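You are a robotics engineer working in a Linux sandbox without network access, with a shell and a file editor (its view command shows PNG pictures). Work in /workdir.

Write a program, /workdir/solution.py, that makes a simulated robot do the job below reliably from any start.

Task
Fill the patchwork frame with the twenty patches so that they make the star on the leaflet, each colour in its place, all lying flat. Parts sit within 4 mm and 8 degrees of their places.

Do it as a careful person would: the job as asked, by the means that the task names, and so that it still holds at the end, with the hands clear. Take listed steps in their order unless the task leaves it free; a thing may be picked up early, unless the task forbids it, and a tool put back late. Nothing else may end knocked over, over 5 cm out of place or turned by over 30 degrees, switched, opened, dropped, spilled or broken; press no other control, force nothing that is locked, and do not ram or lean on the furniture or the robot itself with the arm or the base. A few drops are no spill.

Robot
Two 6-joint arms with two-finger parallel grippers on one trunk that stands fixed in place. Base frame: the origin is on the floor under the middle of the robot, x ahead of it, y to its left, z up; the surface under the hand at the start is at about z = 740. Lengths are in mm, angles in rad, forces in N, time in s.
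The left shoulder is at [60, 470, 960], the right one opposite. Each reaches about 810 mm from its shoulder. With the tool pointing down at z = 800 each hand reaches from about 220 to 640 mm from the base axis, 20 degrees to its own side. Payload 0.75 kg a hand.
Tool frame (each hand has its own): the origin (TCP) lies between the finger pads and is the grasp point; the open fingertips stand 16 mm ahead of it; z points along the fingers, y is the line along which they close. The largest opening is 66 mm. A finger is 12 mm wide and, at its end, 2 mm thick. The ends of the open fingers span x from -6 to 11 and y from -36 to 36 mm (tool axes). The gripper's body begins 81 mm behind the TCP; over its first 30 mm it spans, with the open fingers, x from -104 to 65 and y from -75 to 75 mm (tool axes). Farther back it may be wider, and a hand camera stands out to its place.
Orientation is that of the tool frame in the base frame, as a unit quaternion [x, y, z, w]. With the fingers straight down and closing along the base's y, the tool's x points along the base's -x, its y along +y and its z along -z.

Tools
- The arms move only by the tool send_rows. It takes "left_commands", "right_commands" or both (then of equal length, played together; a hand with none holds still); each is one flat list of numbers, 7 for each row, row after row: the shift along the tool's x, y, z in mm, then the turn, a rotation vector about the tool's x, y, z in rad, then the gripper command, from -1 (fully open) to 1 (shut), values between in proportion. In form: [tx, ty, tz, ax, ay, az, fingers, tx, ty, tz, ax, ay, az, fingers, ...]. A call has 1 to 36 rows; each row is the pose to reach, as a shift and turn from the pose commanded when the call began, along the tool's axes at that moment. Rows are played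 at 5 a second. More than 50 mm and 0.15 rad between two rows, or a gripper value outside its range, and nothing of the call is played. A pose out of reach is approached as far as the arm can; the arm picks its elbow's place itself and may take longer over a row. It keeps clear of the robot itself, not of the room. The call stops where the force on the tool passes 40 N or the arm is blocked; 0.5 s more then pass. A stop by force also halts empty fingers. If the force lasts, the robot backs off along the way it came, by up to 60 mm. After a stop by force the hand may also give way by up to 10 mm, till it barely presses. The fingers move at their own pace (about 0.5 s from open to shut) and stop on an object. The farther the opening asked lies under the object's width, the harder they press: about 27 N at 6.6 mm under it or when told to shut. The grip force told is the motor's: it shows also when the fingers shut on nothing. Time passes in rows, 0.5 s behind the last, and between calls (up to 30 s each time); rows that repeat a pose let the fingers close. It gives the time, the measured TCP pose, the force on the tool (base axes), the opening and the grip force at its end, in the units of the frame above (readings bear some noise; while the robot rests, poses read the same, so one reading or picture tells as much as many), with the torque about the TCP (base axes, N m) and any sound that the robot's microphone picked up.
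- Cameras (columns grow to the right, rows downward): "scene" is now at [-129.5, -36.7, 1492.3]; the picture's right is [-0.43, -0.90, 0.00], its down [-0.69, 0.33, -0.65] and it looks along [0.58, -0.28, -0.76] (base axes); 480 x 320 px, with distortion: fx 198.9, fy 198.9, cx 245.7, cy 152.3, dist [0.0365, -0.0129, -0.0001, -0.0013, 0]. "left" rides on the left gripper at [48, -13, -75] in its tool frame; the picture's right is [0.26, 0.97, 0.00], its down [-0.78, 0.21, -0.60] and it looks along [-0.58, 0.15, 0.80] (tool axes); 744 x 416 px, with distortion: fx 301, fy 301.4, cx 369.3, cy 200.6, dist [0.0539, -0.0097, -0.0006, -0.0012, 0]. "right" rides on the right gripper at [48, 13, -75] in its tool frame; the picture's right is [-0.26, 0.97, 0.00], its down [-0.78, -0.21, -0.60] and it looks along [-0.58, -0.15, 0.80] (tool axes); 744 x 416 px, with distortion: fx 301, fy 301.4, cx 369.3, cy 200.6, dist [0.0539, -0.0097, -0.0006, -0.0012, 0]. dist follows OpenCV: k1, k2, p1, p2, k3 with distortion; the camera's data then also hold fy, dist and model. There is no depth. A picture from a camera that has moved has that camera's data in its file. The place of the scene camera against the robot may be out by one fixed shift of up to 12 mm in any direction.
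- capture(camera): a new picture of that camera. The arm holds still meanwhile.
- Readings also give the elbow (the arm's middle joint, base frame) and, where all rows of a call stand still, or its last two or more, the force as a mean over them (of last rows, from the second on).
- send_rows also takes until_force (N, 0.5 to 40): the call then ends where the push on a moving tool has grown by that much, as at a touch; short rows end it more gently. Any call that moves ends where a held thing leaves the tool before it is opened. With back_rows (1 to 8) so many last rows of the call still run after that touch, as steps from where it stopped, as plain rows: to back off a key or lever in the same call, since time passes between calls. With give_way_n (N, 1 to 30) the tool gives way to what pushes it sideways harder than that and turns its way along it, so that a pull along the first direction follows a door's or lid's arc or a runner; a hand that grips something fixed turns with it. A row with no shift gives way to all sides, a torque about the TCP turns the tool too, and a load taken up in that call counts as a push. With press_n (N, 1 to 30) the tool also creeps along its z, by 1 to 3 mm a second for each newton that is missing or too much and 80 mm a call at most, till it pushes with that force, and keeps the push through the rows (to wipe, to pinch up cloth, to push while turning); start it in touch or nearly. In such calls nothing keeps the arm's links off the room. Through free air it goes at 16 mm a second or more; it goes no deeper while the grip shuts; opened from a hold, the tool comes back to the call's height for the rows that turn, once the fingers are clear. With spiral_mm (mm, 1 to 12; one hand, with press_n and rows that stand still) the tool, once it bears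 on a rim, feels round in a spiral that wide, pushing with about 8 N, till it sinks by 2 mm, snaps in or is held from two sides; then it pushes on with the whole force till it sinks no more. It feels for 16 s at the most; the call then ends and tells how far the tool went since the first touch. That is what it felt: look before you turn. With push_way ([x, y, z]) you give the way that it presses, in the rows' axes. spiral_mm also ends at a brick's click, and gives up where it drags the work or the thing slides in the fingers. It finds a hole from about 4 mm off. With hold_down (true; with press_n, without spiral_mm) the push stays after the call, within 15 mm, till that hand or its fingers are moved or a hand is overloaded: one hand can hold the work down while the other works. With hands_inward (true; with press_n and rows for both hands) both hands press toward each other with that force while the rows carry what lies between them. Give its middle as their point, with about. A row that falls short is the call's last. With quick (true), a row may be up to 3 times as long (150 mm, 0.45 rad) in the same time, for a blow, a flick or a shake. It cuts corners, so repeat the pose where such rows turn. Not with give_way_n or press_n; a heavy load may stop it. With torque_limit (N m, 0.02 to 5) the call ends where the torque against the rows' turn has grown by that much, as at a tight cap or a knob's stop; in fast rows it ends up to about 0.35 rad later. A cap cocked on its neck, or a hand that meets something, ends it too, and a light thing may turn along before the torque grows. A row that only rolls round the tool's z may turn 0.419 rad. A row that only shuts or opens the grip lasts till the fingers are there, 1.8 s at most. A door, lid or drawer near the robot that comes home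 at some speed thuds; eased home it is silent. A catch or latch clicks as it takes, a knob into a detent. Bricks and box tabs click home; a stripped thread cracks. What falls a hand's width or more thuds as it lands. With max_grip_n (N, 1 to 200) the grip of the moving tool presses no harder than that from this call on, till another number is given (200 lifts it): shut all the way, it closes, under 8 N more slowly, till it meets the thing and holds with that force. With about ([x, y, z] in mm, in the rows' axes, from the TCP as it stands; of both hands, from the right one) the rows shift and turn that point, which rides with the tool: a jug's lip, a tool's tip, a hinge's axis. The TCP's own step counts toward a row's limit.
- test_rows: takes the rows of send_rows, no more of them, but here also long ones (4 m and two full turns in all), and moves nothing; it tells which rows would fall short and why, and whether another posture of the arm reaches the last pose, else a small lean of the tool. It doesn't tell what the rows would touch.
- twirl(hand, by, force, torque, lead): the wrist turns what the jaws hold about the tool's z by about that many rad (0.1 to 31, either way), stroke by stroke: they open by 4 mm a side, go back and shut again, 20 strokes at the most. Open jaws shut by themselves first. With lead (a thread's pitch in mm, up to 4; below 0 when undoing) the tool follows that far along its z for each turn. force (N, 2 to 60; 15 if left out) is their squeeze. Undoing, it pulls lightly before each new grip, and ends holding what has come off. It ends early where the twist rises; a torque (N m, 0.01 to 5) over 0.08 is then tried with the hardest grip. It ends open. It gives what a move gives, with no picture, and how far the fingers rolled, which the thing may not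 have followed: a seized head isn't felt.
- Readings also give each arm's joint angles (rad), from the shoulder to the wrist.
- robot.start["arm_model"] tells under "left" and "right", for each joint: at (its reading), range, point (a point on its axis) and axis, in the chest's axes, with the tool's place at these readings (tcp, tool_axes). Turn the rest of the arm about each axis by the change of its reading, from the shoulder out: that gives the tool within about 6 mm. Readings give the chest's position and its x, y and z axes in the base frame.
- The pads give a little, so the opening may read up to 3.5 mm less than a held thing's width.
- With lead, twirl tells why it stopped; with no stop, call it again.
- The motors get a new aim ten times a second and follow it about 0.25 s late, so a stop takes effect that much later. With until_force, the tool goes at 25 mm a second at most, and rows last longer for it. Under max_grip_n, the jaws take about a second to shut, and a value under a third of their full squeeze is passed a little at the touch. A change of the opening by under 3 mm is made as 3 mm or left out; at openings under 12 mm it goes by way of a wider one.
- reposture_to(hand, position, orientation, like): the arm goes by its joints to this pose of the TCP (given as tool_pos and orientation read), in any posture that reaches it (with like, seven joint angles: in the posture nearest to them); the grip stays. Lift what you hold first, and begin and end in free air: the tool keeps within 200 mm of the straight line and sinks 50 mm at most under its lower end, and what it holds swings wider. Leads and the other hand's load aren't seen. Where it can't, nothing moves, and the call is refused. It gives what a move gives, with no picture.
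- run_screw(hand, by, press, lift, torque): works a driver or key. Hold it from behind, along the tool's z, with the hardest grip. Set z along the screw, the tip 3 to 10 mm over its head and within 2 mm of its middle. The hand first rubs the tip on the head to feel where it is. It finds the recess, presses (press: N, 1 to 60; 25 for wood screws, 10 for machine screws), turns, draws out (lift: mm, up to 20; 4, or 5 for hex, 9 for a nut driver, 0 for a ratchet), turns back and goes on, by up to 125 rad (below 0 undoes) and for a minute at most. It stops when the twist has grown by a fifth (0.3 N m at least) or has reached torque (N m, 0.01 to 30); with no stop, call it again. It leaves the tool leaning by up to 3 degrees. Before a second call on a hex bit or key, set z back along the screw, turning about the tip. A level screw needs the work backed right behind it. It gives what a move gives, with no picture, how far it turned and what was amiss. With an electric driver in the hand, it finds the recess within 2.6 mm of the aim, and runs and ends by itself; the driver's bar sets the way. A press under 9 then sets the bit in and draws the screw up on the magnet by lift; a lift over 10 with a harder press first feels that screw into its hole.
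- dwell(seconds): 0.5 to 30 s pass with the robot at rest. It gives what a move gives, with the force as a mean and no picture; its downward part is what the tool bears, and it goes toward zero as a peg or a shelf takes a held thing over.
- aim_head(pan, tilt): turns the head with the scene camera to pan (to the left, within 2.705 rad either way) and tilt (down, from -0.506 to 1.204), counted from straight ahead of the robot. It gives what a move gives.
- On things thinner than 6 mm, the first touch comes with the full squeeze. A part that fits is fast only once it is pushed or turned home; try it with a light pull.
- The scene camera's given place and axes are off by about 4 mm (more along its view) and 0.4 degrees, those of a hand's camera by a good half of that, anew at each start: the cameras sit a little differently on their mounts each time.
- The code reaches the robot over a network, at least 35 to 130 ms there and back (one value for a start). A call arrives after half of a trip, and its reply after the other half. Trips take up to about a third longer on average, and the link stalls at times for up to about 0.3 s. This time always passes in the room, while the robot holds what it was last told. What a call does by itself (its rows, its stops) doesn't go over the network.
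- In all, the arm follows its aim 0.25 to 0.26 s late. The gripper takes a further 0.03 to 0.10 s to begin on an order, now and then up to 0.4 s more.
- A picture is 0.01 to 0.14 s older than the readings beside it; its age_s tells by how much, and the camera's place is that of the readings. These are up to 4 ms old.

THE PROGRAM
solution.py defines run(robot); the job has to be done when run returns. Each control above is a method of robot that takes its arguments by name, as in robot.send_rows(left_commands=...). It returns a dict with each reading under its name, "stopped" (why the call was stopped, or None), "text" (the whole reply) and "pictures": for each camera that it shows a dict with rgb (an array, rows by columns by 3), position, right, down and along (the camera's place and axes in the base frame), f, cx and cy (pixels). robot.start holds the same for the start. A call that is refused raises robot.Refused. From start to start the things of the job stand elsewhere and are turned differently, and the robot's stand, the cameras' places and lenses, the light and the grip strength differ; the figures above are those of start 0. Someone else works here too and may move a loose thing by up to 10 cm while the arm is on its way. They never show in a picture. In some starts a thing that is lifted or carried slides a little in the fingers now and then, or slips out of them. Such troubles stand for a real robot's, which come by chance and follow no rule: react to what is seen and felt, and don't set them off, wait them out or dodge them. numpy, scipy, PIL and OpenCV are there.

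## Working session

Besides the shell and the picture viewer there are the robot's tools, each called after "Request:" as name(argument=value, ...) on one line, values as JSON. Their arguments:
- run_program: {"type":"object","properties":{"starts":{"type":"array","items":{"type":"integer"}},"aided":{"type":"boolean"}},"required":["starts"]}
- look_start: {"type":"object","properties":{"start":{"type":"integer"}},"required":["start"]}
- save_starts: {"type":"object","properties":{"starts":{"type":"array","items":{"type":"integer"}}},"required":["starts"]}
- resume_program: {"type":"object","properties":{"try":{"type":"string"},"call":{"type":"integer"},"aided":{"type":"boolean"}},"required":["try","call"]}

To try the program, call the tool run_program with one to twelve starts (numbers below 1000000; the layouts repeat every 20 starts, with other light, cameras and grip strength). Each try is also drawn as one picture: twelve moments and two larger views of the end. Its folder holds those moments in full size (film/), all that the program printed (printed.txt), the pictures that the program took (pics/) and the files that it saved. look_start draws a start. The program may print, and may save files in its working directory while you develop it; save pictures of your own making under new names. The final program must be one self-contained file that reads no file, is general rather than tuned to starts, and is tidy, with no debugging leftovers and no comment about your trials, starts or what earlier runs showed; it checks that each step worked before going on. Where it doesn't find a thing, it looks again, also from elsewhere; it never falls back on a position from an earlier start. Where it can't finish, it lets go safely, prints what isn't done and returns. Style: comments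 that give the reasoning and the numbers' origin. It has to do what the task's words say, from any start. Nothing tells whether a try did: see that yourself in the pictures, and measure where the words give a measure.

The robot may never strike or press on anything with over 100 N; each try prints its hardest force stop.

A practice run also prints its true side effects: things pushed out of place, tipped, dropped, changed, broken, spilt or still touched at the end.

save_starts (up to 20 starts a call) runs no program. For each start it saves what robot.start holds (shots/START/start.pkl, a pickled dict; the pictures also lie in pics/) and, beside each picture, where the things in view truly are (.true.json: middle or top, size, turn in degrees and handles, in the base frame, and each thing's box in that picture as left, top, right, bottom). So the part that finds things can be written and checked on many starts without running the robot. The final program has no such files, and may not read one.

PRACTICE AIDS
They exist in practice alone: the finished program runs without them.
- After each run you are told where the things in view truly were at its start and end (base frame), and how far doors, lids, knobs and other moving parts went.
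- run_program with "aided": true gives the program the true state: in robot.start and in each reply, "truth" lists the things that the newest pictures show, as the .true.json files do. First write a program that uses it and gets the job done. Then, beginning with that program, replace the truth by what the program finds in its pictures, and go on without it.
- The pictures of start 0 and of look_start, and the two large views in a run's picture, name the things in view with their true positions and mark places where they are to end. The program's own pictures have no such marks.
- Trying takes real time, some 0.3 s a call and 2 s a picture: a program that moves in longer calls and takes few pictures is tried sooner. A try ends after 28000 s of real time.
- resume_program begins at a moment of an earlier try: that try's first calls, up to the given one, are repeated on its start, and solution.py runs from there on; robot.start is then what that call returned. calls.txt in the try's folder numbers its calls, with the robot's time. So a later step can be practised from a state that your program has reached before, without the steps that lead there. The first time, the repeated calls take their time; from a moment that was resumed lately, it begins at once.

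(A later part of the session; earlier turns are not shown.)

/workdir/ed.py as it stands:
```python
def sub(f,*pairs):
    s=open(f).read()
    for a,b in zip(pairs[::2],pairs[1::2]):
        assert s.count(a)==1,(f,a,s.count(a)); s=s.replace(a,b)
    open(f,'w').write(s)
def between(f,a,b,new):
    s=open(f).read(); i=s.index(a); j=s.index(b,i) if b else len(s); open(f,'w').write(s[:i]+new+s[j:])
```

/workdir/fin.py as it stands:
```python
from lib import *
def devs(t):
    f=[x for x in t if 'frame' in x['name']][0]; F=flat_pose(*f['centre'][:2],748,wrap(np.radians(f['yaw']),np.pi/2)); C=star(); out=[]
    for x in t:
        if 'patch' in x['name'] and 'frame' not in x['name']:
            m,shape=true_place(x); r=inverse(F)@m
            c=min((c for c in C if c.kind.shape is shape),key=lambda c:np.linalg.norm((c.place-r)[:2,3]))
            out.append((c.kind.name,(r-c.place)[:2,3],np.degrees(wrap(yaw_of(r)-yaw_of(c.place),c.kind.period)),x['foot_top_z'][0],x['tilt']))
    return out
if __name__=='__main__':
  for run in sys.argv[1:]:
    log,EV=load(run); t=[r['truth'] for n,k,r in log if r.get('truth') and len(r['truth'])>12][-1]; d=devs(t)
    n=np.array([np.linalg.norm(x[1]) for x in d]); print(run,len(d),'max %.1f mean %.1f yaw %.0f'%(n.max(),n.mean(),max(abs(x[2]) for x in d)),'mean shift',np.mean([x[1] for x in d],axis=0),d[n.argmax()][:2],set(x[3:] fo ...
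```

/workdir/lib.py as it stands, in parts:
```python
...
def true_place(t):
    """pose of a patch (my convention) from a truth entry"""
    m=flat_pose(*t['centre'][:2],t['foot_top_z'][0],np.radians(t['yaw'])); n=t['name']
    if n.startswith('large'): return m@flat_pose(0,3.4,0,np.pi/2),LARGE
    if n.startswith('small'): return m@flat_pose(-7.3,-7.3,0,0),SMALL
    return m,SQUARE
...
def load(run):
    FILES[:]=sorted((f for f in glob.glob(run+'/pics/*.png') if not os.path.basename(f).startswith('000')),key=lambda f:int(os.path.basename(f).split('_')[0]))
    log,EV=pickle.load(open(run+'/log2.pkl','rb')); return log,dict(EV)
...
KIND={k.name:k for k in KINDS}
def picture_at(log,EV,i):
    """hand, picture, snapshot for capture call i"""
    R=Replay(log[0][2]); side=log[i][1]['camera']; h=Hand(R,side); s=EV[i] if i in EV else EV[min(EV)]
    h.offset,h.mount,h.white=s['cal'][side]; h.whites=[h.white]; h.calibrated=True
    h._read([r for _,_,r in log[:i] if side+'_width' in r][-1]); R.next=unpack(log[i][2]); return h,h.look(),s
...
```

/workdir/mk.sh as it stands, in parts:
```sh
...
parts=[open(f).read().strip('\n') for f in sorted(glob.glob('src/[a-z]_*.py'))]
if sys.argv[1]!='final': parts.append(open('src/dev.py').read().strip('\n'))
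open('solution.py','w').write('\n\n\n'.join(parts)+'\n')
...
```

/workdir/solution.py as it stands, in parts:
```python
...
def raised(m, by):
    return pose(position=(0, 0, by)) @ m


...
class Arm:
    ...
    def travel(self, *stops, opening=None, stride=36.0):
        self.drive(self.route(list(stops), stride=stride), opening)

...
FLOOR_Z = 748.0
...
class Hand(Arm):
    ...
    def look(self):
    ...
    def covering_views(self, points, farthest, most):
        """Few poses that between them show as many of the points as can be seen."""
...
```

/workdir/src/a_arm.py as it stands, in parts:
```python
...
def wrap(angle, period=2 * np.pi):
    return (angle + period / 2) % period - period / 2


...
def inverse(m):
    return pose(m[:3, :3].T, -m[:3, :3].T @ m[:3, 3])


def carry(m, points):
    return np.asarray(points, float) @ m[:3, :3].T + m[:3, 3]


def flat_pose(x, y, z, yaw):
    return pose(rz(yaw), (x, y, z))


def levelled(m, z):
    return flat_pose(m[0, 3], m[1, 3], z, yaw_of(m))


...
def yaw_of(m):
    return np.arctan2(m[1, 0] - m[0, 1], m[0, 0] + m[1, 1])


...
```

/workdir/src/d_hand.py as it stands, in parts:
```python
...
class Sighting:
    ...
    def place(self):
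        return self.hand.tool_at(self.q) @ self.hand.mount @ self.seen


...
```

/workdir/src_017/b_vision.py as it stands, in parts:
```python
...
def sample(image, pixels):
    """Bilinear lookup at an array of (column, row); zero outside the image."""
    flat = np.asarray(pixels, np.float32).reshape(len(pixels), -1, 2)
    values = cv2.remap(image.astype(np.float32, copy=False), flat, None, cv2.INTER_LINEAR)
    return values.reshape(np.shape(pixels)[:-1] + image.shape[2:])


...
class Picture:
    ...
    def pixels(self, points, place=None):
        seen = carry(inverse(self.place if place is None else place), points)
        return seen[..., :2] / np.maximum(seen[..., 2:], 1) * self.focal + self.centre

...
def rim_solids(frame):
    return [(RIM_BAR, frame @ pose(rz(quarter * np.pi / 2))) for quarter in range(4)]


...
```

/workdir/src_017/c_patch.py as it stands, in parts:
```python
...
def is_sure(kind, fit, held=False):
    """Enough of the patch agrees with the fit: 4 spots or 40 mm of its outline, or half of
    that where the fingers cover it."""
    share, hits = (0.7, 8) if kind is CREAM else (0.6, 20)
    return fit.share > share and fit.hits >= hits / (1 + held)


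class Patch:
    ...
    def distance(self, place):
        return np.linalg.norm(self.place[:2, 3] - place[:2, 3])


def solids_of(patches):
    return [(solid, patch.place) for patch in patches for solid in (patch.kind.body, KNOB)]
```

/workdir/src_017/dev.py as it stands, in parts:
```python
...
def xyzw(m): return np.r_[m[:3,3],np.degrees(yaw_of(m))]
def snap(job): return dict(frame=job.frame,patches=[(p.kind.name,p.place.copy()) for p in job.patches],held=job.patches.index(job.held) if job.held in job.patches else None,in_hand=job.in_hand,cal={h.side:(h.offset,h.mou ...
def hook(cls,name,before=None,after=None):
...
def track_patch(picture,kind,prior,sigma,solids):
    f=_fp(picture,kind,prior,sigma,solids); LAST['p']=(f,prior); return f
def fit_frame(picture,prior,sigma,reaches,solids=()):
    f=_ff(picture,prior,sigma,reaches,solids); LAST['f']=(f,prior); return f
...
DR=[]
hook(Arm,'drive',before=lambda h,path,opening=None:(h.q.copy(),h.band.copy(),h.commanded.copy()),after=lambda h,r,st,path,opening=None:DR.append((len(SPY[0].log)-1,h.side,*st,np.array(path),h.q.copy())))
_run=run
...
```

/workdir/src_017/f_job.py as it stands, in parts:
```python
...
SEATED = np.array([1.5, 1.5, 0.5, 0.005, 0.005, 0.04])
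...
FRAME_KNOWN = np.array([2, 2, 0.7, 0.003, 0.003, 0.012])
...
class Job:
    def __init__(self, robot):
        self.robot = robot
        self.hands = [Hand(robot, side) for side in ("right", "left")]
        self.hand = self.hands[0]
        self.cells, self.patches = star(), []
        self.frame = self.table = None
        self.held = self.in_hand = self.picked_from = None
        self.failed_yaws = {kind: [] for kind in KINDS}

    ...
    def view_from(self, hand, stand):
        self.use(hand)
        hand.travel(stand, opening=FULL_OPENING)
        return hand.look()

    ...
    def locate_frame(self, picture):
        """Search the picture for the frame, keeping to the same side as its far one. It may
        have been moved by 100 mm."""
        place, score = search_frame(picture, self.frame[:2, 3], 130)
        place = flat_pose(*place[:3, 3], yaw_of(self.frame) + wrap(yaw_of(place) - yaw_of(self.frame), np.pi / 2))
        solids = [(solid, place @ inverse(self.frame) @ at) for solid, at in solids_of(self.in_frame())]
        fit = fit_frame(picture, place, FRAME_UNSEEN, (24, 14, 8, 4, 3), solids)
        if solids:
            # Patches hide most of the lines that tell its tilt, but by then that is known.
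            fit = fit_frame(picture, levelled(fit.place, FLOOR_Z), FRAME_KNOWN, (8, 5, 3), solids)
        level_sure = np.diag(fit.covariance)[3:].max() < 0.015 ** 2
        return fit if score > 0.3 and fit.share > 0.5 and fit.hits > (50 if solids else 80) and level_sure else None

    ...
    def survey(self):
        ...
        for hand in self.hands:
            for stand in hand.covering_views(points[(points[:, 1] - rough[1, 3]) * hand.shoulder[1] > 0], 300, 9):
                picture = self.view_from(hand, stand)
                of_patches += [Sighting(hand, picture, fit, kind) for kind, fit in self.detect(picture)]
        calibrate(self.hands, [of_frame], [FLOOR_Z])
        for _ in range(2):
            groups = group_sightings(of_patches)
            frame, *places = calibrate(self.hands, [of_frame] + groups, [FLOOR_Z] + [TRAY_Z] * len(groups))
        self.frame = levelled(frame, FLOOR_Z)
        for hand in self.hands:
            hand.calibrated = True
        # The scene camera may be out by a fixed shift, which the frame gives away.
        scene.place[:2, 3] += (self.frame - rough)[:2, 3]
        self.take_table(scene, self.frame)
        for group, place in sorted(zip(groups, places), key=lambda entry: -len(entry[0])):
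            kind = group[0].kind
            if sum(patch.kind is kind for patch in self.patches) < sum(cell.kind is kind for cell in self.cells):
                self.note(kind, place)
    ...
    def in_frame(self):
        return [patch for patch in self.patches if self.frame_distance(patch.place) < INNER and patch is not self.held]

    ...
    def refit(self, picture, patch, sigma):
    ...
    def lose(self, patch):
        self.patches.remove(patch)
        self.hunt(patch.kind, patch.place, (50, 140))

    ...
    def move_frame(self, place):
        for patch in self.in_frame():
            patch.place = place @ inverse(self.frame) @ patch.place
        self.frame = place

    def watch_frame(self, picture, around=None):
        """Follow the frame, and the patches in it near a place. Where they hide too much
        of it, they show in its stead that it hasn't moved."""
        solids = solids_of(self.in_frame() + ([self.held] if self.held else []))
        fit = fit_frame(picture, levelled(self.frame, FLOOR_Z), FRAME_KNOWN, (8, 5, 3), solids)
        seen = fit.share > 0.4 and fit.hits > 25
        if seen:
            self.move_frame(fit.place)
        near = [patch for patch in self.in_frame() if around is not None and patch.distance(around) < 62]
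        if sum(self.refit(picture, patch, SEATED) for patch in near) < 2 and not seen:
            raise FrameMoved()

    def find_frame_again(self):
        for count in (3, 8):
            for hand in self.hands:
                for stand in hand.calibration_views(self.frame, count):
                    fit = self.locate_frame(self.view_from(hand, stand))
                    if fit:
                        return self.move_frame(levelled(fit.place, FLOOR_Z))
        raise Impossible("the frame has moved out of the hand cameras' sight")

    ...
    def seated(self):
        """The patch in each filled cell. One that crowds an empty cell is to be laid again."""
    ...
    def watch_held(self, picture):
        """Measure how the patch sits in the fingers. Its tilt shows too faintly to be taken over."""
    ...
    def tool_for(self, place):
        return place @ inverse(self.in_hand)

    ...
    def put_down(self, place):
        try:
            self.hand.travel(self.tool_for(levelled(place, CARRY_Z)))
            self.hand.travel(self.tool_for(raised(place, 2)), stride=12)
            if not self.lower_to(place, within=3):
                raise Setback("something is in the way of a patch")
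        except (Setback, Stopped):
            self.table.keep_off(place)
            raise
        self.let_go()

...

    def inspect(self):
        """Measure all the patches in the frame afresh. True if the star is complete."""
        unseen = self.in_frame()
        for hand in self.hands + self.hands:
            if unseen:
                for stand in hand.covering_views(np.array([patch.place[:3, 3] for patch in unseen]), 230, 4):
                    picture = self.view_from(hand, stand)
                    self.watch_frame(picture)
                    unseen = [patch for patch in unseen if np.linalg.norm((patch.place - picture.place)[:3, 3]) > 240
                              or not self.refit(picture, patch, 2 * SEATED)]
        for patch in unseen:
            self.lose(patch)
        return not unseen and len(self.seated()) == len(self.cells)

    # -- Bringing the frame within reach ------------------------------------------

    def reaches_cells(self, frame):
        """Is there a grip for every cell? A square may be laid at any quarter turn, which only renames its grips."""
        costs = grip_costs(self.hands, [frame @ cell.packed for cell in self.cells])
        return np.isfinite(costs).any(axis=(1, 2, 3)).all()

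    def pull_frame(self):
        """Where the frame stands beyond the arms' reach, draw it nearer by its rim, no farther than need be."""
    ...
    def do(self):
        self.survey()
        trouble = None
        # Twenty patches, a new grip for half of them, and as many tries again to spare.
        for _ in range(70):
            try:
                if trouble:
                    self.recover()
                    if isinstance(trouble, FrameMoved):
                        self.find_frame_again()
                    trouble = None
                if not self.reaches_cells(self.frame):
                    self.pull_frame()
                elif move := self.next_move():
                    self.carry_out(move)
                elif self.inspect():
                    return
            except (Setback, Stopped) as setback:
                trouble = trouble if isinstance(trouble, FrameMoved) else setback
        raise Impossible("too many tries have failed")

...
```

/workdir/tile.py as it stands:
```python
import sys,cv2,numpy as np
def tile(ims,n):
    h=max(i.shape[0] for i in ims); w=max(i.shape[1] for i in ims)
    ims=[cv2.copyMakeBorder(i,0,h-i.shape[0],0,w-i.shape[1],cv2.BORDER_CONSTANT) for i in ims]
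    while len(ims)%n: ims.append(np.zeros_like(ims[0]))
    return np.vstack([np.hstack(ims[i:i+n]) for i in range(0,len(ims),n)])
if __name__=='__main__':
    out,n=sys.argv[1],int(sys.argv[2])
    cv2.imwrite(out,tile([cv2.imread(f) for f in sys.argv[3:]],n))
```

```bash
cd /workdir && export OMP_NUM_THREADS=1 OPENBLAS_NUM_THREADS=1 && cat > t43.py <<'E'
from lib import *
OUT=[]
for run in sys.argv[1:]:
    log,EV=load(run); L=open(run+'/dev.txt').read().split('\n')
    floor=np.median([EV[i]['frame'][2,3] for i in sorted(EV)[:60]])
    a=[int(l.split()[0]) for l in L if 'INSPECT' in l][-1]; b=[int(l.split()[0]) for l in L if ' inspect ' in l][-1]
    idx=[i for i in sorted(EV) if a<=i<=b]; ref=EV[idx[-1]]; t=log[idx[-1]][2]['truth']; f=[x for x in t if 'frame' in x['name']][0]
    F=flat_pose(*f['centre'][:2],748,yaw_of(ref['frame'])+wrap(np.radians(f['yaw'])-yaw_of(ref['frame']),np.pi/2))
    TR=[inverse(F)@true_place(x)[0] for x in t if 'frame' not in x['name']]
    M={}
    for i in idx:
        h,p,s=picture_at(log,EV,i); P=[Patch(KIND[n],pl) for n,pl in ref['patches']]
        ff=fit_frame(p,levelled(ref['frame'],floor),FRAME_KNOWN,(8,5,3),solids_of(P)); fr=ff.place
        for q in P: q.place=levelled(fr@inverse(ref['frame'])@q.place,fr[2,3])
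        for k,q in enumerate(P):
            d=np.linalg.norm((q.place-p.place)[:3,3])
            if d>260 or sample(p.clear,p.pixels(q.place[:3,3]+[0,0,12])[None,None])[0,0]<.99: continue
            sol=solids_of([o for o in P if o is not q and o.distance(q.place)<75])+rim_solids(fr)
            ft=track_patch(p,q.kind,q.place,2*SEATED,sol)
            if is_sure(q.kind,ft):
                r=inverse(fr)@ft.place; tr=min(TR,key=lambda m:np.linalg.norm((m-r)[:2,3])); 
                M.setdefault(k,[]).append(dict(kind=q.kind.name,r=r[:3,3],yaw=yaw_of(r),true=tr[:2,3] if np.linalg.norm((tr-r)[:2,3])<6 else None,d=d,share=ft.share,hits=ft.hits,cov=ft.covariance,fcov=ff.covariance,eye=carry(inverse(fr),p.place[:3,3]),fh=ff.hits))
    OUT.append((run,len(idx),M)); print(run,len(idx),np.mean([len(m) for m in M.values()]).round(1),flush=True)
pickle.dump(OUT,open('insp.pkl','wb'))
E
python3 t43.py runs/017_* runs/015_start{1,7,8,9,10,11,12,13,15,16} | tr '\n' ' '; cat > t44.py <<'E'
from lib import *
OUT=pickle.load(open('insp.pkl','rb'))
def flat(m):  # slide along the line of sight to the floor
    e=m['eye']; p=m['r']+[0,0,12]; return (e+(p-e)*(12-e[2])/(p[2]-e[2]))[:2]
def ev(name,est):
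    E=[];K=[]
    for run,n,M in OUT:
        e=np.array([est(m)-m[0]['true'] for m in M.values() if m[0]['true'] is not None]); E.append(e-e.mean(0)); K.append(e.mean(0))
    E=np.vstack(E); print('%-10s rms/axis %.2f (less rounding %.2f) max %.1f  common %.2f'%(name,E.std(),np.sqrt(E.var()-.29**2),np.linalg.norm(E,axis=1).max(),np.sqrt(np.mean(np.square(K)))))
ev('first',lambda m:m[0]['r'][:2]); ev('first flat',lambda m:flat(m[0])); ev('mean',lambda m:np.mean([x['r'][:2] for x in m],0)); ev('mean flat',lambda m:np.mean([flat(x) for x in m],0))
w=lambda x:1/(np.trace(x['cov'][:2,:2])+.1)
ev('wmean',lambda m:np.average([x['r'][:2] for x in m],0,[w(x) for x in m])); ev('wmean flat',lambda m:np.average([flat(x) for x in m],0,[w(x) for x in m]))
for k in KIND:
    e=np.array([(*(x['r'][:2]-x['true']),x['r'][2],np.dot(x['r'][:2]-x['true'],x['true'])/np.linalg.norm(x['true']),np.dot(x['r'][:2]-x['true'],(x['eye'][:2]-x['true'])/np.linalg.norm(x['eye'][:2]-x['true']))) for r,n,M in OUT for m in M.values() for x in m if x['true'] is not None and x['kind']==k]); print(k,len(e),'mean (x,y,z,radial,to eye)',e.mean(0),'sd',e.std(0))
E
echo; python3 t44.py
```

```text
runs/017_start0 5 3.4 runs/017_start14 4 2.4 runs/017_start17 5 3.6 runs/017_start18 3 1.9 runs/017_start19 4 3.0 runs/017_start2 4 2.6 runs/017_start3 5 3.3 runs/017_start4 4 3.0 runs/017_start5 4 2.8 runs/017_start6 5 3.4 runs/015_start1 4 2.8 runs/015_start7 4 3.1 runs/015_start8 4 2.1 runs/015_start9 4 2.8 runs/015_start10 4 3.0 runs/015_start11 5 3.2 runs/015_start12 4 2.4 runs/015_start13 4 2.8 runs/015_start15 4 2.6 runs/015_start16 4 2.6 
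first      rms/axis 0.51 (less rounding 0.42) max 1.8  common 0.31
first flat rms/axis 0.49 (less rounding 0.39) max 1.8  common 0.29
mean       rms/axis 0.47 (less rounding 0.37) max 1.4  common 0.32
mean flat  rms/axis 0.45 (less rounding 0.34) max 1.4  common 0.30
wmean      rms/axis 0.48 (less rounding 0.38) max 1.5  common 0.31
wmean flat rms/axis 0.46 (less rounding 0.36) max 1.5  common 0.29
green 139 mean (x,y,z,radial,to eye) [-0.04 -0.05  0.16 -0.03  0.06] sd [0.69 0.63 0.31 0.56 0.68]
cream 170 mean (x,y,z,radial,to eye) [-0.15  0.01  0.28 -0.48  0.43] sd [0.72 0.65 0.23 0.5  0.65]
pink 178 mean (x,y,z,radial,to eye) [-0.15 -0.13  0.21 -0.13  0.32] sd [0.69 0.58 0.19 0.55 0.66]
blue 165 mean (x,y,z,radial,to eye) [-0.21 -0.15  0.25 -0.02  0.24] sd [0.62 0.52 0.2  0.56 0.6 ]
yellow 73 mean (x,y,z,radial,to eye) [ 0.02 -0.07 -0.01  0.05 -0.08] sd [0.55 0.41 0.21 0.51 0.52]
red 128 mean (x,y,z,radial,to eye) [-0.21  0.   -0.16  0.12 -0.  ] sd [0.61 0.55 0.25 0.52 0.65]
```

```bash
cd /workdir && python3 - <<'E'
from ed import *
f='src/f_job.py'
sub(f,'''        self.frame = self.table = None
''','''        self.frame = self.table = None
        self.floor = FLOOR_Z
''',
'levelled(fit.place, FLOOR_Z), FRAME_KNOWN','levelled(fit.place, self.floor), FRAME_KNOWN',
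'''        self.frame = levelled(frame, FLOOR_Z)
''','''        self.frame, self.floor = frame, frame[2, 3]
''',
'levelled(self.frame, FLOOR_Z), FRAME_KNOWN','levelled(self.frame, self.floor), FRAME_KNOWN',
'self.move_frame(levelled(fit.place, FLOOR_Z))','self.move_frame(levelled(fit.place, self.floor))',
'''            self.hand.travel(self.tool_for(raised(place, 2)), stride=12)
''','''            self.watch_held(self.hand.look())
            self.hand.travel(self.tool_for(raised(place, 2)), stride=12)
''',
'range(70)','range(100)',
'# Twenty patches, a new grip for half of them, and as many tries again to spare.','# Twenty patches, a new grip for half of them, and twice as many tries again to spare.')
between(f,'    def inspect(self','    # -- Bringing the frame','''    def inspect(self):
        """Measure all the patches in the frame afresh, against the rim in the same picture and
        as the mean of the views that show them. True if the star is complete."""
        measured = {patch: [] for patch in self.in_frame()}
        unseen = list(measured)
        for hand in self.hands + self.hands:
            if unseen:
                for stand in hand.covering_views(np.array([patch.place[:3, 3] for patch in unseen]), 230, 4):
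                    picture = self.view_from(hand, stand)
                    self.watch_frame(picture)
                    for patch, middles in measured.items():
                        near = np.linalg.norm((patch.place - picture.place)[:3, 3]) < 240
                        if near and self.refit(picture, patch, 2 * SEATED):
                            middles.append(carry(inverse(self.frame), patch.place[:3, 3]))
                            patch.place[:3, 3] = carry(self.frame, np.mean(middles, axis=0))
            unseen = [patch for patch in unseen if not measured[patch]]
        for patch in unseen:
            self.lose(patch)
        return not unseen and len(self.seated()) == len(self.cells)

''')
f='src/dev.py'
sub(f,"(h.offset,h.mount,np.median(h.whites,axis=0))","(h.offset,h.mount,np.median(h.whites,axis=0),h.stand)","h.band.copy()","np.r_[h.friction,h.weight]")
sub('lib.py',"h.offset,h.mount,h.white=s['cal'][side];","h.offset,h.mount,h.white,h.stand=(*s['cal'][side],np.eye(4))[:4];")
E
./mk.sh && python3 -c "import ast;ast.parse(open('solution.py').read())"
```

```text
1981 solution.py
```

Request:
run_program(starts=[25,34,40,41,42,43,44,46,47,48,49,57], aided=true)

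```text
start 25: the program ran to its end; ended at 1022 s after 513 calls; force stops 0; side effects: none; picture: runs/018_start25/film.png
truly, at the start (base frame, mm): patchwork frame middle [419.0, -53.0, 748.0], turned -89.0 degrees; square patch middle [492.0, -219.0, 755.0], turned -178.0 degrees; large triangle patch middle [558.0, -353.0, 755.0], turned -91.0 degrees; small triangle patch middle [394.0, -289.0, 755.0], turned 175.0 degrees; small triangle patch middle [319.0, 298.0, 755.0], turned -177.0 degrees; square patch middle [344.0, -219.0, 755.0], turned 178.0 degrees; square patch middle [469.0, 294.0, 755.0], turned 87.0 degrees; large triangle patch middle [577.0, -248.0, 755.0], turned 132.0 degrees; small triangle patch middle [457.0, 223.0, 755.0], turned 53.0 degrees; small triangle patch middle [420.0, -369.0, 755.0], turned -3.0 degrees; square patch middle [324.0, 207.0, 755.0], turned 22.0 degrees; square patch middle [395.0, 297.0, 755.0], turned -90.0 degrees; large triangle patch middle [529.0, 157.0, 755.0], turned -96.0 degrees; small triangle patch middle [416.0, -221.0, 755.0], turned -174.0 degrees; small triangle patch middle [494.0, -369.0, 755.0], turned 5.0 degrees; square patch middle [344.0, -371.0, 755.0], turned -87.0 degrees
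truly, at the end (base frame, mm): patchwork frame middle [418.0, -54.0, 748.0], turned -89.0 degrees; square patch middle [358.0, -115.0, 759.0], turned 1.0 degrees; large triangle patch middle [357.0, -56.0, 759.0], turned 91.0 degrees; small triangle patch middle [477.0, -33.0, 759.0], turned -89.0 degrees; small triangle patch middle [479.0, -75.0, 759.0], turned 0.0 degrees; square patch middle [397.0, -34.0, 759.0], turned -89.0 degrees; square patch middle [479.0, -114.0, 759.0], turned 91.0 degrees; large triangle patch middle [417.0, -115.0, 759.0], turned -179.0 degrees; small triangle patch middle [395.0, 5.0, 759.0], turned 1.0 degrees; small triangle patch middle [397.0, -113.0, 759.0], turned -88.0 degrees; square patch middle [437.0, -33.0, 759.0], turned 91.0 degrees; square patch middle [478.0, 8.0, 759.0], turned 1.0 degrees; large triangle patch middle [479.0, -53.0, 759.0], turned -90.0 degrees; small triangle patch middle [359.0, -76.0, 759.0], turned 91.0 degrees; small triangle patch middle [359.0, -33.0, 759.0], turned -179.0 degrees; square patch middle [438.0, -75.0, 759.0], turned -179.0 degrees
The star is complete.

start 34: the program ran to its end; ended at 1064 s after 549 calls; force stops 0; side effects: none; picture: runs/018_start34/film.png
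truly, at the start (base frame, mm): patchwork frame middle [446.0, -196.0, 748.0], turned -84.0 degrees; square patch middle [503.0, -369.0, 755.0], turned -177.0 degrees; large triangle patch middle [586.0, -540.0, 755.0], turned 40.0 degrees; small triangle patch middle [359.0, -450.0, 755.0], turned -82.0 degrees; small triangle patch middle [342.0, 139.0, 755.0], turned -174.0 degrees; square patch middle [355.0, -372.0, 755.0], turned 180.0 degrees; square patch middle [492.0, 141.0, 755.0], turned 90.0 degrees; large triangle patch middle [576.0, -409.0, 755.0], turned -121.0 degrees; small triangle patch middle [342.0, 67.0, 755.0], turned 91.0 degrees; small triangle patch middle [434.0, -521.0, 755.0], turned -2.0 degrees; square patch middle [418.0, -11.0, 755.0], turned 174.0 degrees; square patch middle [418.0, 141.0, 755.0], turned -87.0 degrees; large triangle patch middle [630.0, 111.0, 751.0], turned -96.0 degrees; small triangle patch middle [427.0, -373.0, 755.0], turned -173.0 degrees; small triangle patch middle [508.0, -519.0, 755.0], turned 7.0 degrees; square patch middle [339.0, -508.0, 755.0], turned -72.0 degrees
truly, at the end (base frame, mm): patchwork frame middle [446.0, -197.0, 748.0], turned -84.0 degrees; square patch middle [500.0, -130.0, 759.0], turned -174.0 degrees; large triangle patch middle [439.0, -136.0, 759.0], turned 6.0 degrees; small triangle patch middle [473.0, -255.0, 759.0], turned -174.0 degrees; small triangle patch middle [430.0, -257.0, 759.0], turned -84.0 degrees; square patch middle [422.0, -178.0, 759.0], turned -84.0 degrees; square patch middle [392.0, -264.0, 759.0], turned 6.0 degrees; large triangle patch middle [507.0, -190.0, 759.0], turned -84.0 degrees; small triangle patch middle [388.0, -226.0, 759.0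], turned 96.0 degrees; small triangle patch middle [460.0, -135.0, 759.0], turned 95.0 degrees; square patch middle [427.0, -219.0, 759.0], turned -84.0 degrees; square patch middle [512.0, -250.0, 759.0], turned -174.0 degrees; large triangle patch middle [452.0, -258.0, 759.0], turned -174.0 degrees; small triangle patch middle [503.0, -169.0, 759.0], turned -86.0 degrees; small triangle patch middle [509.0, -211.0, 759.0], turned 6.0 degrees; square patch middle [468.0, -214.0, 759.0], turned -82.0 degrees
The star is complete.

start 40: the program ran to its end; ended at 1251 s after 612 calls; force stops 0; side effects: none; picture: runs/018_start40/film.png
truly, at the start (base frame, mm): patchwork frame middle [533.0, -149.0, 748.0], turned -88.0 degrees; square patch middle [543.0, -309.0, 755.0], turned 143.0 degrees; large triangle patch middle [608.0, -453.0, 755.0], turned -91.0 degrees; small triangle patch middle [396.0, -397.0, 755.0], turned -83.0 degrees; small triangle patch middle [403.0, 200.0, 755.0], turned -178.0 degrees; square patch middle [395.0, -306.0, 755.0], turned 175.0 degrees; square patch middle [553.0, 193.0, 755.0], turned 86.0 degrees; large triangle patch middle [612.0, -317.0, 755.0], turned 83.0 degrees; small triangle patch middle [398.0, 129.0, 755.0], turned 87.0 degrees; small triangle patch middle [470.0, -469.0, 755.0], turned -3.0 degrees; square patch middle [469.0, 46.0, 755.0], turned 170.0 degrees; square patch middle [479.0, 198.0, 755.0], turned -91.0 degrees; large triangle patch middle [610.0, 56.0, 755.0], turned -97.0 degrees; small triangle patch middle [466.0, -321.0, 755.0], turned -174.0 degrees; small triangle patch middle [544.0, -469.0, 755.0], turned 5.0 degrees; square patch middle [396.0, -459.0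, 755.0], turned 141.0 degrees
truly, at the end (base frame, mm): patchwork frame middle [533.0, -149.0, 748.0], turned -88.0 degrees; square patch middle [470.0, -92.0, 759.0], turned -178.0 degrees; large triangle patch middle [472.0, -152.0, 759.0], turned 92.0 degrees; small triangle patch middle [556.0, -208.0, 759.0], turned -177.0 degrees; small triangle patch middle [551.0, -89.0, 759.0], turned 92.0 degrees; square patch middle [511.0, -130.0, 759.0], turned -88.0 degrees; square patch middle [596.0, -207.0, 759.0], turned -87.0 degrees; large triangle patch middle [535.0, -210.0, 759.0], turned -178.0 degrees; small triangle patch middle [592.0, -125.0, 759.0], turned -88.0 degrees; small triangle patch middle [513.0, -211.0, 759.0], turned -88.0 degrees; square patch middle [552.0, -128.0, 759.0], turned 92.0 degrees; square patch middle [475.0, -212.0, 759.0], turned 93.0 degrees; large triangle patch middle [594.0, -148.0, 759.0], turned -88.0 degrees; small triangle patch middle [474.0, -174.0, 759.0], turned 93.0 degrees; small triangle patch middle [471.0, -130.0, 759.0], turned -178.0 degrees; square patch middle [555.0, -170.0, 759.0], turned 2.0 degrees
The star is complete.

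start 41: the program ran to its end; ended at 949 s after 474 calls; force stops 0; side effects: none; picture: runs/018_start41/film.png
truly, at the start (base frame, mm): patchwork frame middle [337.0, -74.0, 748.0], turned 92.0 degrees; square patch middle [442.0, -269.0, 755.0], turned -178.0 degrees; large triangle patch middle [508.0, -403.0, 755.0], turned -91.0 degrees; small triangle patch middle [296.0, -347.0, 755.0], turned -83.0 degrees; small triangle patch middle [292.0, 239.0, 755.0], turned -174.0 degrees; square patch middle [294.0, -269.0, 755.0], turned 178.0 degrees; square patch middle [442.0, 241.0, 755.0], turned 90.0 degrees; large triangle patch middle [508.0, -287.0, 755.0], turned -96.0 degrees; small triangle patch middle [292.0, 167.0, 755.0], turned 91.0 degrees; small triangle patch middle [370.0, -419.0, 755.0], turned -3.0 degrees; square patch middle [373.0, 118.0, 755.0], turned 10.0 degrees; square patch middle [368.0, 241.0, 755.0], turned -87.0 degrees; large triangle patch middle [508.0, 107.0, 755.0], turned -94.0 degrees; small triangle patch middle [366.0, -271.0, 755.0], turned -174.0 degrees; small triangle patch middle [438.0, -379.0, 755.0], turned 139.0 degrees; square patch middle [294.0, -421.0, 755.0], turned -87.0 degrees
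truly, at the end (base frame, mm): patchwork frame middle [337.0, -74.0, 748.0], turned 92.0 degrees; square patch middle [401.0, -132.0, 759.0], turned 92.0 degrees; large triangle patch middle [277.0, -78.0, 759.0], turned 92.0 degrees; small triangle patch middle [362.0, -134.0, 759.0], turned -178.0 degrees; small triangle patch middle [358.0, -13.0, 759.0], turned 93.0 degrees; square patch middle [317.0, -55.0, 759.0], turned -88.0 degrees; square patch middle [396.0, -11.0, 759.0], turned -177.0 degrees; large triangle patch middle [399.0, -72.0, 759.0], turned -88.0 degrees; small triangle patch middle [314.0, -14.0, 759.0], turned 2.0 degrees; small triangle patch middle [319.0, -134.0, 759.0], turned -86.0 degrees; square patch middle [319.0, -94.0, 759.0], turned -178.0 degrees; square patch middle [280.0, -137.0, 759.0], turned 93.0 degrees; large triangle patch middle [340.0, -135.0, 759.0], turned -177.0 degrees; small triangle patch middle [397.0, -50.0, 759.0], turned -87.0 degrees; small triangle patch middle [399.0, -93.0, 759.0], turned 2.0 degrees; square patch middle [360.0, -94.0, 759.0], turned -88.0 degrees
The star is complete.

start 42: the program ran to its end; ended at 1104 s after 574 calls; force stops 0; side effects: none; picture: runs/018_start42/film.png
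truly, at the start (base frame, mm): patchwork frame middle [407.0, -151.0, 748.0], turned -90.0 degrees; square patch middle [442.0, -319.0, 755.0], turned -178.0 degrees; large triangle patch middle [508.0, -453.0, 755.0], turned -91.0 degrees; small triangle patch middle [296.0, -397.0, 755.0], turned -83.0 degrees; small triangle patch middle [295.0, 208.0, 755.0], turned 179.0 degrees; square patch middle [280.0, -294.0, 755.0], turned -92.0 degrees; square patch middle [444.0, 194.0, 755.0], turned 84.0 degrees; large triangle patch middle [508.0, -337.0, 755.0], turned -96.0 degrees; small triangle patch middle [287.0, 137.0, 755.0], turned 84.0 degrees; small triangle patch middle [370.0, -469.0, 755.0], turned -3.0 degrees; square patch middle [354.0, 51.0, 755.0], turned 168.0 degrees; square patch middle [371.0, 202.0, 755.0], turned -94.0 degrees; large triangle patch middle [510.0, 36.0, 755.0], turned 69.0 degrees; small triangle patch middle [366.0, -321.0, 755.0], turned -174.0 degrees; small triangle patch middle [435.0, -431.0, 755.0], turned 136.0 degrees; square patch middle [294.0, -471.0, 755.0], turned -87.0 degrees
truly, at the end (base frame, mm): patchwork frame middle [408.0, -150.0, 748.0], turned -90.0 degrees; square patch middle [469.0, -89.0, 759.0], turned 180.0 degrees; large triangle patch middle [411.0, -89.0, 759.0], turned 0.0 degrees; small triangle patch middle [429.0, -209.0, 759.0], turned 179.0 degrees; small triangle patch middle [386.0, -210.0, 759.0], turned -91.0 degrees; square patch middle [387.0, -128.0, 759.0], turned 0.0 degrees; square patch middle [346.0, -210.0, 759.0], turned 179.0 degrees; large triangle patch middle [469.0, -151.0, 759.0], turned -90.0 degrees; small triangle patch middle [348.0, -170.0, 759.0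], turned 89.0 degrees; small triangle patch middle [430.0, -91.0, 759.0], turned 90.0 degrees; square patch middle [387.0, -170.0, 759.0], turned -90.0 degrees; square patch middle [468.0, -210.0, 759.0], turned 0.0 degrees; large triangle patch middle [408.0, -211.0, 759.0], turned 179.0 degrees; small triangle patch middle [469.0, -129.0, 759.0], turned -90.0 degrees; small triangle patch middle [467.0, -171.0, 759.0], turned 0.0 degrees; square patch middle [428.0, -170.0, 759.0], turned -91.0 degrees
The star is complete.

start 43: the program ran to its end; ended at 1118 s after 526 calls; force stops 0; side effects: none; picture: runs/018_start43/film.png
truly, at the start (base frame, mm): patchwork frame middle [501.0, -35.0, 748.0], turned -76.0 degrees; square patch middle [492.0, -219.0, 755.0], turned -178.0 degrees; large triangle patch middle [558.0, -353.0, 755.0], turned -91.0 degrees; small triangle patch middle [346.0, -297.0, 755.0], turned -83.0 degrees; small triangle patch middle [351.0, 307.0, 755.0], turned -176.0 degrees; square patch middle [325.0, -227.0, 755.0], turned 84.0 degrees; square patch middle [501.0, 304.0, 755.0], turned 88.0 degrees; large triangle patch middle [558.0, -237.0, 755.0], turned -96.0 degrees; small triangle patch middle [349.0, 235.0, 755.0], turned 89.0 degrees; small triangle patch middle [420.0, -369.0, 755.0], turned -3.0 degrees; square patch middle [422.0, 154.0, 755.0], turned 172.0 degrees; square patch middle [427.0, 306.0, 755.0], turned -89.0 degrees; large triangle patch middle [572.0, 140.0, 755.0], turned 66.0 degrees; small triangle patch middle [416.0, -221.0, 755.0], turned -174.0 degrees; small triangle patch middle [494.0, -369.0, 755.0], turned 5.0 degrees; square patch middle [344.0, -371.0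, 755.0], turned -87.0 degrees
truly, at the end (base frame, mm): patchwork frame middle [501.0, -34.0, 748.0], turned -76.0 degrees; square patch middle [456.0, -108.0, 759.0], turned 14.0 degrees; large triangle patch middle [442.0, -49.0, 759.0], turned 104.0 degrees; small triangle patch middle [536.0, -88.0, 759.0], turned -166.0 degrees; small triangle patch middle [507.0, 29.0, 759.0], turned 104.0 degrees; square patch middle [476.0, -19.0, 759.0], turned -166.0 degrees; square patch middle [546.0, 39.0, 759.0], turned -76.0 degrees; large triangle patch middle [515.0, -94.0, 759.0], turned -166.0 degrees; small triangle patch middle [466.0, 19.0, 759.0], turned 14.0 degrees; small triangle patch middle [437.0, -28.0, 759.0], turned -166.0 degrees; square patch middle [516.0, -9.0, 759.0], turned -76.0 degrees; square patch middle [574.0, -79.0, 759.0], turned -76.0 degrees; large triangle patch middle [485.0, 25.0, 759.0], turned 14.0 degrees; small triangle patch middle [555.0, 1.0, 759.0], turned -76.0 degrees; small triangle patch middle [495.0, -97.0, 759.0], turned -75.0 degrees; square patch middle [525.0, -49.0, 759.0], turned 103.0 degrees
The star is complete.

start 44: the program ran to its end; ended at 1223 s after 595 calls; force stops 0; side effects: none; picture: runs/018_start44/film.png
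truly, at the start (base frame, mm): patchwork frame middle [495.0, -140.0, 748.0], turned -88.0 degrees; square patch middle [496.0, -349.0, 755.0], turned -125.0 degrees; large triangle patch middle [568.0, -448.0, 755.0], turned -88.0 degrees; small triangle patch middle [355.0, -401.0, 755.0], turned -81.0 degrees; small triangle patch middle [328.0, 184.0, 755.0], turned -176.0 degrees; square patch middle [349.0, -323.0, 755.0], turned -179.0 degrees; square patch middle [478.0, 184.0, 755.0], turned 89.0 degrees; large triangle patch middle [564.0, -332.0, 755.0], turned -94.0 degrees; small triangle patch middle [394.0, 97.0, 755.0], turned 30.0 degrees; small triangle patch middle [432.0, -470.0, 755.0], turned -1.0 degrees; square patch middle [401.0, 33.0, 755.0], turned 173.0 degrees; square patch middle [404.0, 185.0, 755.0], turned -89.0 degrees; large triangle patch middle [541.0, 49.0, 755.0], turned -95.0 degrees; small triangle patch middle [421.0, -323.0, 755.0], turned -172.0 degrees; small triangle patch middle [619.0, -481.0, 751.0], turned 137.0 degrees; square patch middle [355.0, -475.0, 755.0], turned -85.0 degrees
truly, at the end (base frame, mm): patchwork frame middle [494.0, -140.0, 748.0], turned -87.0 degrees; square patch middle [430.0, -82.0, 759.0], turned -87.0 degrees; large triangle patch middle [496.0, -201.0, 759.0], turned -177.0 degrees; small triangle patch middle [518.0, -200.0, 759.0], turned -177.0 degrees; small triangle patch middle [512.0, -78.0, 759.0], turned 92.0 degrees; square patch middle [471.0, -120.0, 759.0], turned -87.0 degrees; square patch middle [557.0, -197.0, 759.0], turned 3.0 degrees; large triangle patch middle [433.0, -143.0, 759.0], turned 93.0 degrees; small triangle patch middle [553.0, -115.0, 759.0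], turned -87.0 degrees; small triangle patch middle [432.0, -122.0, 759.0], turned -177.0 degrees; square patch middle [512.0, -118.0, 759.0], turned 93.0 degrees; square patch middle [436.0, -204.0, 759.0], turned 93.0 degrees; large triangle patch middle [555.0, -137.0, 759.0], turned -87.0 degrees; small triangle patch middle [468.0, -80.0, 759.0], turned 3.0 degrees; small triangle patch middle [475.0, -200.0, 759.0], turned -88.0 degrees; square patch middle [516.0, -160.0, 759.0], turned -177.0 degrees
The star is complete.

start 46: the program ran to its end; ended at 1599 s after 853 calls; force stops 0; side effects: none; picture: runs/018_start46/film.png
truly, at the start (base frame, mm): patchwork frame middle [483.0, -136.0, 748.0], turned -90.0 degrees; square patch middle [507.0, -335.0, 755.0], turned 178.0 degrees; large triangle patch middle [557.0, -495.0, 755.0], turned -108.0 degrees; small triangle patch middle [356.0, -402.0, 755.0], turned -88.0 degrees; small triangle patch middle [337.0, 194.0, 755.0], turned -179.0 degrees; square patch middle [359.0, -324.0, 755.0], turned 174.0 degrees; square patch middle [487.0, 185.0, 755.0], turned 86.0 degrees; large triangle patch middle [571.0, -357.0, 755.0], turned -100.0 degrees; small triangle patch middle [331.0, 122.0, 755.0], turned 86.0 degrees; small triangle patch middle [424.0, -479.0, 755.0], turned -7.0 degrees; square patch middle [401.0, 39.0, 755.0], turned 170.0 degrees; square patch middle [413.0, 190.0, 755.0], turned -92.0 degrees; large triangle patch middle [542.0, 46.0, 755.0], turned -98.0 degrees; small triangle patch middle [420.0, -334.0, 755.0], turned -63.0 degrees; small triangle patch middle [498.0, -484.0, 755.0], turned 1.0 degrees; square patch middle [348.0, -475.0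, 755.0], turned -91.0 degrees
truly, at the end (base frame, mm): patchwork frame middle [484.0, -136.0, 748.0], turned -90.0 degrees; square patch middle [423.0, -75.0, 759.0], turned -90.0 degrees; large triangle patch middle [482.0, -197.0, 759.0], turned -180.0 degrees; small triangle patch middle [506.0, -195.0, 759.0], turned 180.0 degrees; small triangle patch middle [505.0, -76.0, 759.0], turned 90.0 degrees; square patch middle [465.0, -114.0, 759.0], turned -90.0 degrees; square patch middle [545.0, -196.0, 759.0], turned 0.0 degrees; large triangle patch middle [423.0, -135.0, 759.0], turned 90.0 degrees; small triangle patch middle [545.0, -113.0, 759.0], turned -90.0 degrees; small triangle patch middle [462.0, -195.0, 759.0], turned -90.0 degrees; square patch middle [466.0, -154.0, 759.0], turned 0.0 degrees; square patch middle [424.0, -197.0, 759.0], turned 90.0 degrees; large triangle patch middle [546.0, -134.0, 759.0], turned -90.0 degrees; small triangle patch middle [463.0, -75.0, 759.0], turned 1.0 degrees; small triangle patch middle [424.0, -114.0, 759.0], turned -180.0 degrees; square patch middle [506.0, -155.0, 759.0], turned -180.0 degrees
The star is complete.

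start 47: the program ran to its end; ended at 1162 s after 578 calls; force stops 0; side effects: none; picture: runs/018_start47/film.png
truly, at the start (base frame, mm): patchwork frame middle [516.0, -242.0, 748.0], turned 96.0 degrees; square patch middle [498.0, -434.0, 755.0], turned -94.0 degrees; large triangle patch middle [558.0, -553.0, 755.0], turned -91.0 degrees; small triangle patch middle [347.0, -497.0, 755.0], turned -83.0 degrees; small triangle patch middle [318.0, 87.0, 755.0], turned -175.0 degrees; square patch middle [325.0, -399.0, 755.0], turned -18.0 degrees; square patch middle [468.0, 86.0, 755.0], turned 89.0 degrees; large triangle patch middle [568.0, -450.0, 755.0], turned 102.0 degrees; small triangle patch middle [467.0, 3.0, 755.0], turned -148.0 degrees; small triangle patch middle [420.0, -569.0, 755.0], turned -3.0 degrees; square patch middle [383.0, -59.0, 755.0], turned -77.0 degrees; square patch middle [394.0, 88.0, 755.0], turned -88.0 degrees; large triangle patch middle [532.0, -48.0, 755.0], turned -95.0 degrees; small triangle patch middle [438.0, -402.0, 755.0], turned 24.0 degrees; small triangle patch middle [479.0, -554.0, 755.0], turned 156.0 degrees; square patch middle [344.0, -571.0, 755.0], turned -87.0 degrees
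truly, at the end (base frame, mm): patchwork frame middle [546.0, -249.0, 748.0], turned 97.0 degrees; square patch middle [478.0, -196.0, 759.0], turned 7.0 degrees; large triangle patch middle [485.0, -257.0, 759.0], turned 97.0 degrees; small triangle patch middle [489.0, -278.0, 759.0], turned 97.0 degrees; small triangle patch middle [559.0, -188.0, 759.0], turned 98.0 degrees; square patch middle [568.0, -267.0, 759.0], turned -173.0 degrees; square patch middle [599.0, -182.0, 759.0], turned 97.0 degrees; large triangle patch middle [539.0, -189.0, 759.0], turned 7.0 degrees; small triangle patch middle [603.0, -221.0, 759.0], turned -83.0 degrees; small triangle patch middle [532.0, -312.0, 759.0], turned -83.0 degrees; square patch middle [527.0, -273.0, 759.0], turned 97.0 degrees; square patch middle [613.0, -302.0, 759.0], turned -171.0 degrees; large triangle patch middle [553.0, -310.0, 759.0], turned -173.0 degrees; small triangle patch middle [517.0, -192.0, 759.0], turned 6.0 degrees; small triangle patch middle [483.0, -235.0, 759.0], turned -172.0 degrees; square patch middle [521.0, -232.0, 759.0], turned 8.0 degrees
The star is complete.

start 48: the program ran to its end; ended at 998 s after 499 calls; force stops 0; side effects: none; picture: runs/018_start48/film.png
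truly, at the start (base frame, mm): patchwork frame middle [352.0, -90.0, 748.0], turned 88.0 degrees; square patch middle [456.0, -268.0, 755.0], turned -177.0 degrees; large triangle patch middle [470.0, -414.0, 755.0], turned 65.0 degrees; small triangle patch middle [312.0, -349.0, 755.0], turned -82.0 degrees; small triangle patch middle [307.0, 239.0, 755.0], turned -177.0 degrees; square patch middle [308.0, -271.0, 755.0], turned 180.0 degrees; square patch middle [457.0, 236.0, 755.0], turned 88.0 degrees; large triangle patch middle [522.0, -285.0, 755.0], turned -95.0 degrees; small triangle patch middle [304.0, 168.0, 755.0], turned 89.0 degrees; small triangle patch middle [387.0, -420.0, 755.0], turned -2.0 degrees; square patch middle [377.0, 87.0, 755.0], turned 172.0 degrees; square patch middle [383.0, 239.0, 755.0], turned -90.0 degrees; large triangle patch middle [518.0, 100.0, 755.0], turned -96.0 degrees; small triangle patch middle [380.0, -272.0, 755.0], turned -173.0 degrees; small triangle patch middle [456.0, -328.0, 755.0], turned 113.0 degrees; square patch middle [540.0, -374.0, 755.0], turned 61.0 degrees
truly, at the end (base frame, mm): patchwork frame middle [352.0, -90.0, 748.0], turned 88.0 degrees; square patch middle [410.0, -153.0, 759.0], turned 89.0 degrees; large triangle patch middle [413.0, -92.0, 759.0], turned -92.0 degrees; small triangle patch middle [372.0, -152.0, 759.0], turned 179.0 degrees; small triangle patch middle [328.0, -151.0, 759.0], turned -91.0 degrees; square patch middle [372.0, -111.0, 759.0], turned 88.0 degrees; square patch middle [293.0, -28.0, 759.0], turned 88.0 degrees; large triangle patch middle [354.0, -29.0, 759.0], turned -2.0 degrees; small triangle patch middle [292.0, -110.0, 759.0], turned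 87.0 degrees; small triangle patch middle [375.0, -31.0, 759.0], turned 88.0 degrees; square patch middle [331.0, -111.0, 759.0], turned -92.0 degrees; square patch middle [290.0, -149.0, 759.0], turned 88.0 degrees; large triangle patch middle [350.0, -152.0, 759.0], turned 178.0 degrees; small triangle patch middle [412.0, -70.0, 759.0], turned -92.0 degrees; small triangle patch middle [411.0, -115.0, 759.0], turned -2.0 degrees; square patch middle [332.0, -70.0, 759.0], turned 88.0 degrees
The star is complete.

start 49: the program ran to its end; ended at 1008 s after 500 calls; force stops 0; side effects: none; picture: runs/018_start49/film.png
truly, at the start (base frame, mm): patchwork frame middle [421.0, -37.0, 748.0], turned -86.0 degrees; square patch middle [444.0, -221.0, 755.0], turned 179.0 degrees; large triangle patch middle [454.0, -301.0, 755.0], turned 22.0 degrees; small triangle patch middle [295.0, -291.0, 755.0], turned -86.0 degrees; small triangle patch middle [292.0, 289.0, 755.0], turned -174.0 degrees; square patch middle [286.0, -218.0, 755.0], turned 23.0 degrees; square patch middle [442.0, 291.0, 755.0], turned 90.0 degrees; large triangle patch middle [517.0, -219.0, 755.0], turned 178.0 degrees; small triangle patch middle [292.0, 217.0, 755.0], turned 91.0 degrees; small triangle patch middle [365.0, -367.0, 755.0], turned -6.0 degrees; square patch middle [381.0, 117.0, 755.0], turned -171.0 degrees; square patch middle [368.0, 291.0, 755.0], turned -87.0 degrees; large triangle patch middle [508.0, 157.0, 755.0], turned -94.0 degrees; small triangle patch middle [369.0, -219.0, 755.0], turned -177.0 degrees; small triangle patch middle [438.0, -370.0, 755.0], turned 2.0 degrees; square patch middle [289.0, -365.0, 755.0],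 turned -90.0 degrees
truly, at the end (base frame, mm): patchwork frame middle [420.0, -37.0, 748.0], turned -86.0 degrees; square patch middle [364.0, -102.0, 759.0], turned 5.0 degrees; large triangle patch middle [424.0, -98.0, 759.0], turned -175.0 degrees; small triangle patch middle [478.0, -11.0, 759.0], turned -86.0 degrees; small triangle patch middle [481.0, -53.0, 759.0], turned 5.0 degrees; square patch middle [397.0, -17.0, 759.0], turned -175.0 degrees; square patch middle [485.0, -93.0, 759.0], turned 4.0 degrees; large triangle patch middle [359.0, -41.0, 759.0], turned 94.0 degrees; small triangle patch middle [393.0, 21.0, 759.0], turned 4.0 degrees; small triangle patch middle [405.0, -96.0, 759.0], turned -85.0 degrees; square patch middle [439.0, -14.0, 759.0], turned -85.0 degrees; square patch middle [475.0, 28.0, 759.0], turned 4.0 degrees; large triangle patch middle [481.0, -33.0, 759.0], turned -85.0 degrees; small triangle patch middle [362.0, -63.0, 759.0], turned 94.0 degrees; small triangle patch middle [359.0, -19.0, 759.0], turned -174.0 degrees; square patch middle [443.0, -56.0, 759.0], turned -175.0 degrees
The star is complete.

start 57: the program ran to its end; ended at 1363 s after 710 calls; force stops 0; side effects: none; picture: runs/018_start57/film.png
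truly, at the start (base frame, mm): patchwork frame middle [515.0, -85.0, 748.0], turned -93.0 degrees; square patch middle [540.0, -270.0, 755.0], turned 179.0 degrees; large triangle patch middle [599.0, -407.0, 755.0], turned -94.0 degrees; small triangle patch middle [429.0, -341.0, 755.0], turned 29.0 degrees; small triangle patch middle [385.0, 231.0, 755.0], turned -174.0 degrees; square patch middle [404.0, -252.0, 755.0], turned 100.0 degrees; square patch middle [535.0, 235.0, 755.0], turned 90.0 degrees; large triangle patch middle [605.0, -291.0, 755.0], turned -99.0 degrees; small triangle patch middle [385.0, 160.0, 755.0], turned 91.0 degrees; small triangle patch middle [460.0, -416.0, 755.0], turned -6.0 degrees; square patch middle [461.0, 82.0, 755.0], turned 174.0 degrees; square patch middle [461.0, 234.0, 755.0], turned -87.0 degrees; large triangle patch middle [678.0, 210.0, 751.0], turned -98.0 degrees; small triangle patch middle [464.0, -268.0, 755.0], turned -177.0 degrees; small triangle patch middle [534.0, -419.0, 755.0], turned 2.0 degrees; square patch middle [532.0, -358.0, 755.0], turned 96.0 degrees
truly, at the end (base frame, mm): patchwork frame middle [514.0, -86.0, 748.0], turned -94.0 degrees; square patch middle [450.0, -142.0, 759.0], turned -4.0 degrees; large triangle patch middle [453.0, -83.0, 759.0], turned 87.0 degrees; small triangle patch middle [532.0, -148.0, 759.0], turned 176.0 degrees; small triangle patch middle [540.0, -27.0, 759.0], turned 86.0 degrees; square patch middle [534.0, -109.0, 759.0], turned -4.0 degrees; square patch middle [579.0, -29.0, 759.0], turned 86.0 degrees; large triangle patch middle [511.0, -147.0, 759.0], turned 176.0 degrees; small triangle patch middle [577.0, -68.0, 759.0], turned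 -94.0 degrees; small triangle patch middle [456.0, -60.0, 759.0], turned 176.0 degrees; square patch middle [493.0, -104.0, 759.0], turned 86.0 degrees; square patch middle [571.0, -150.0, 759.0], turned -92.0 degrees; large triangle patch middle [519.0, -24.0, 759.0], turned -4.0 degrees; small triangle patch middle [453.0, -104.0, 759.0], turned 87.0 degrees; small triangle patch middle [490.0, -145.0, 759.0], turned -94.0 degrees; square patch middle [495.0, -63.0, 759.0], turned 176.0 degrees
The star is complete.
```

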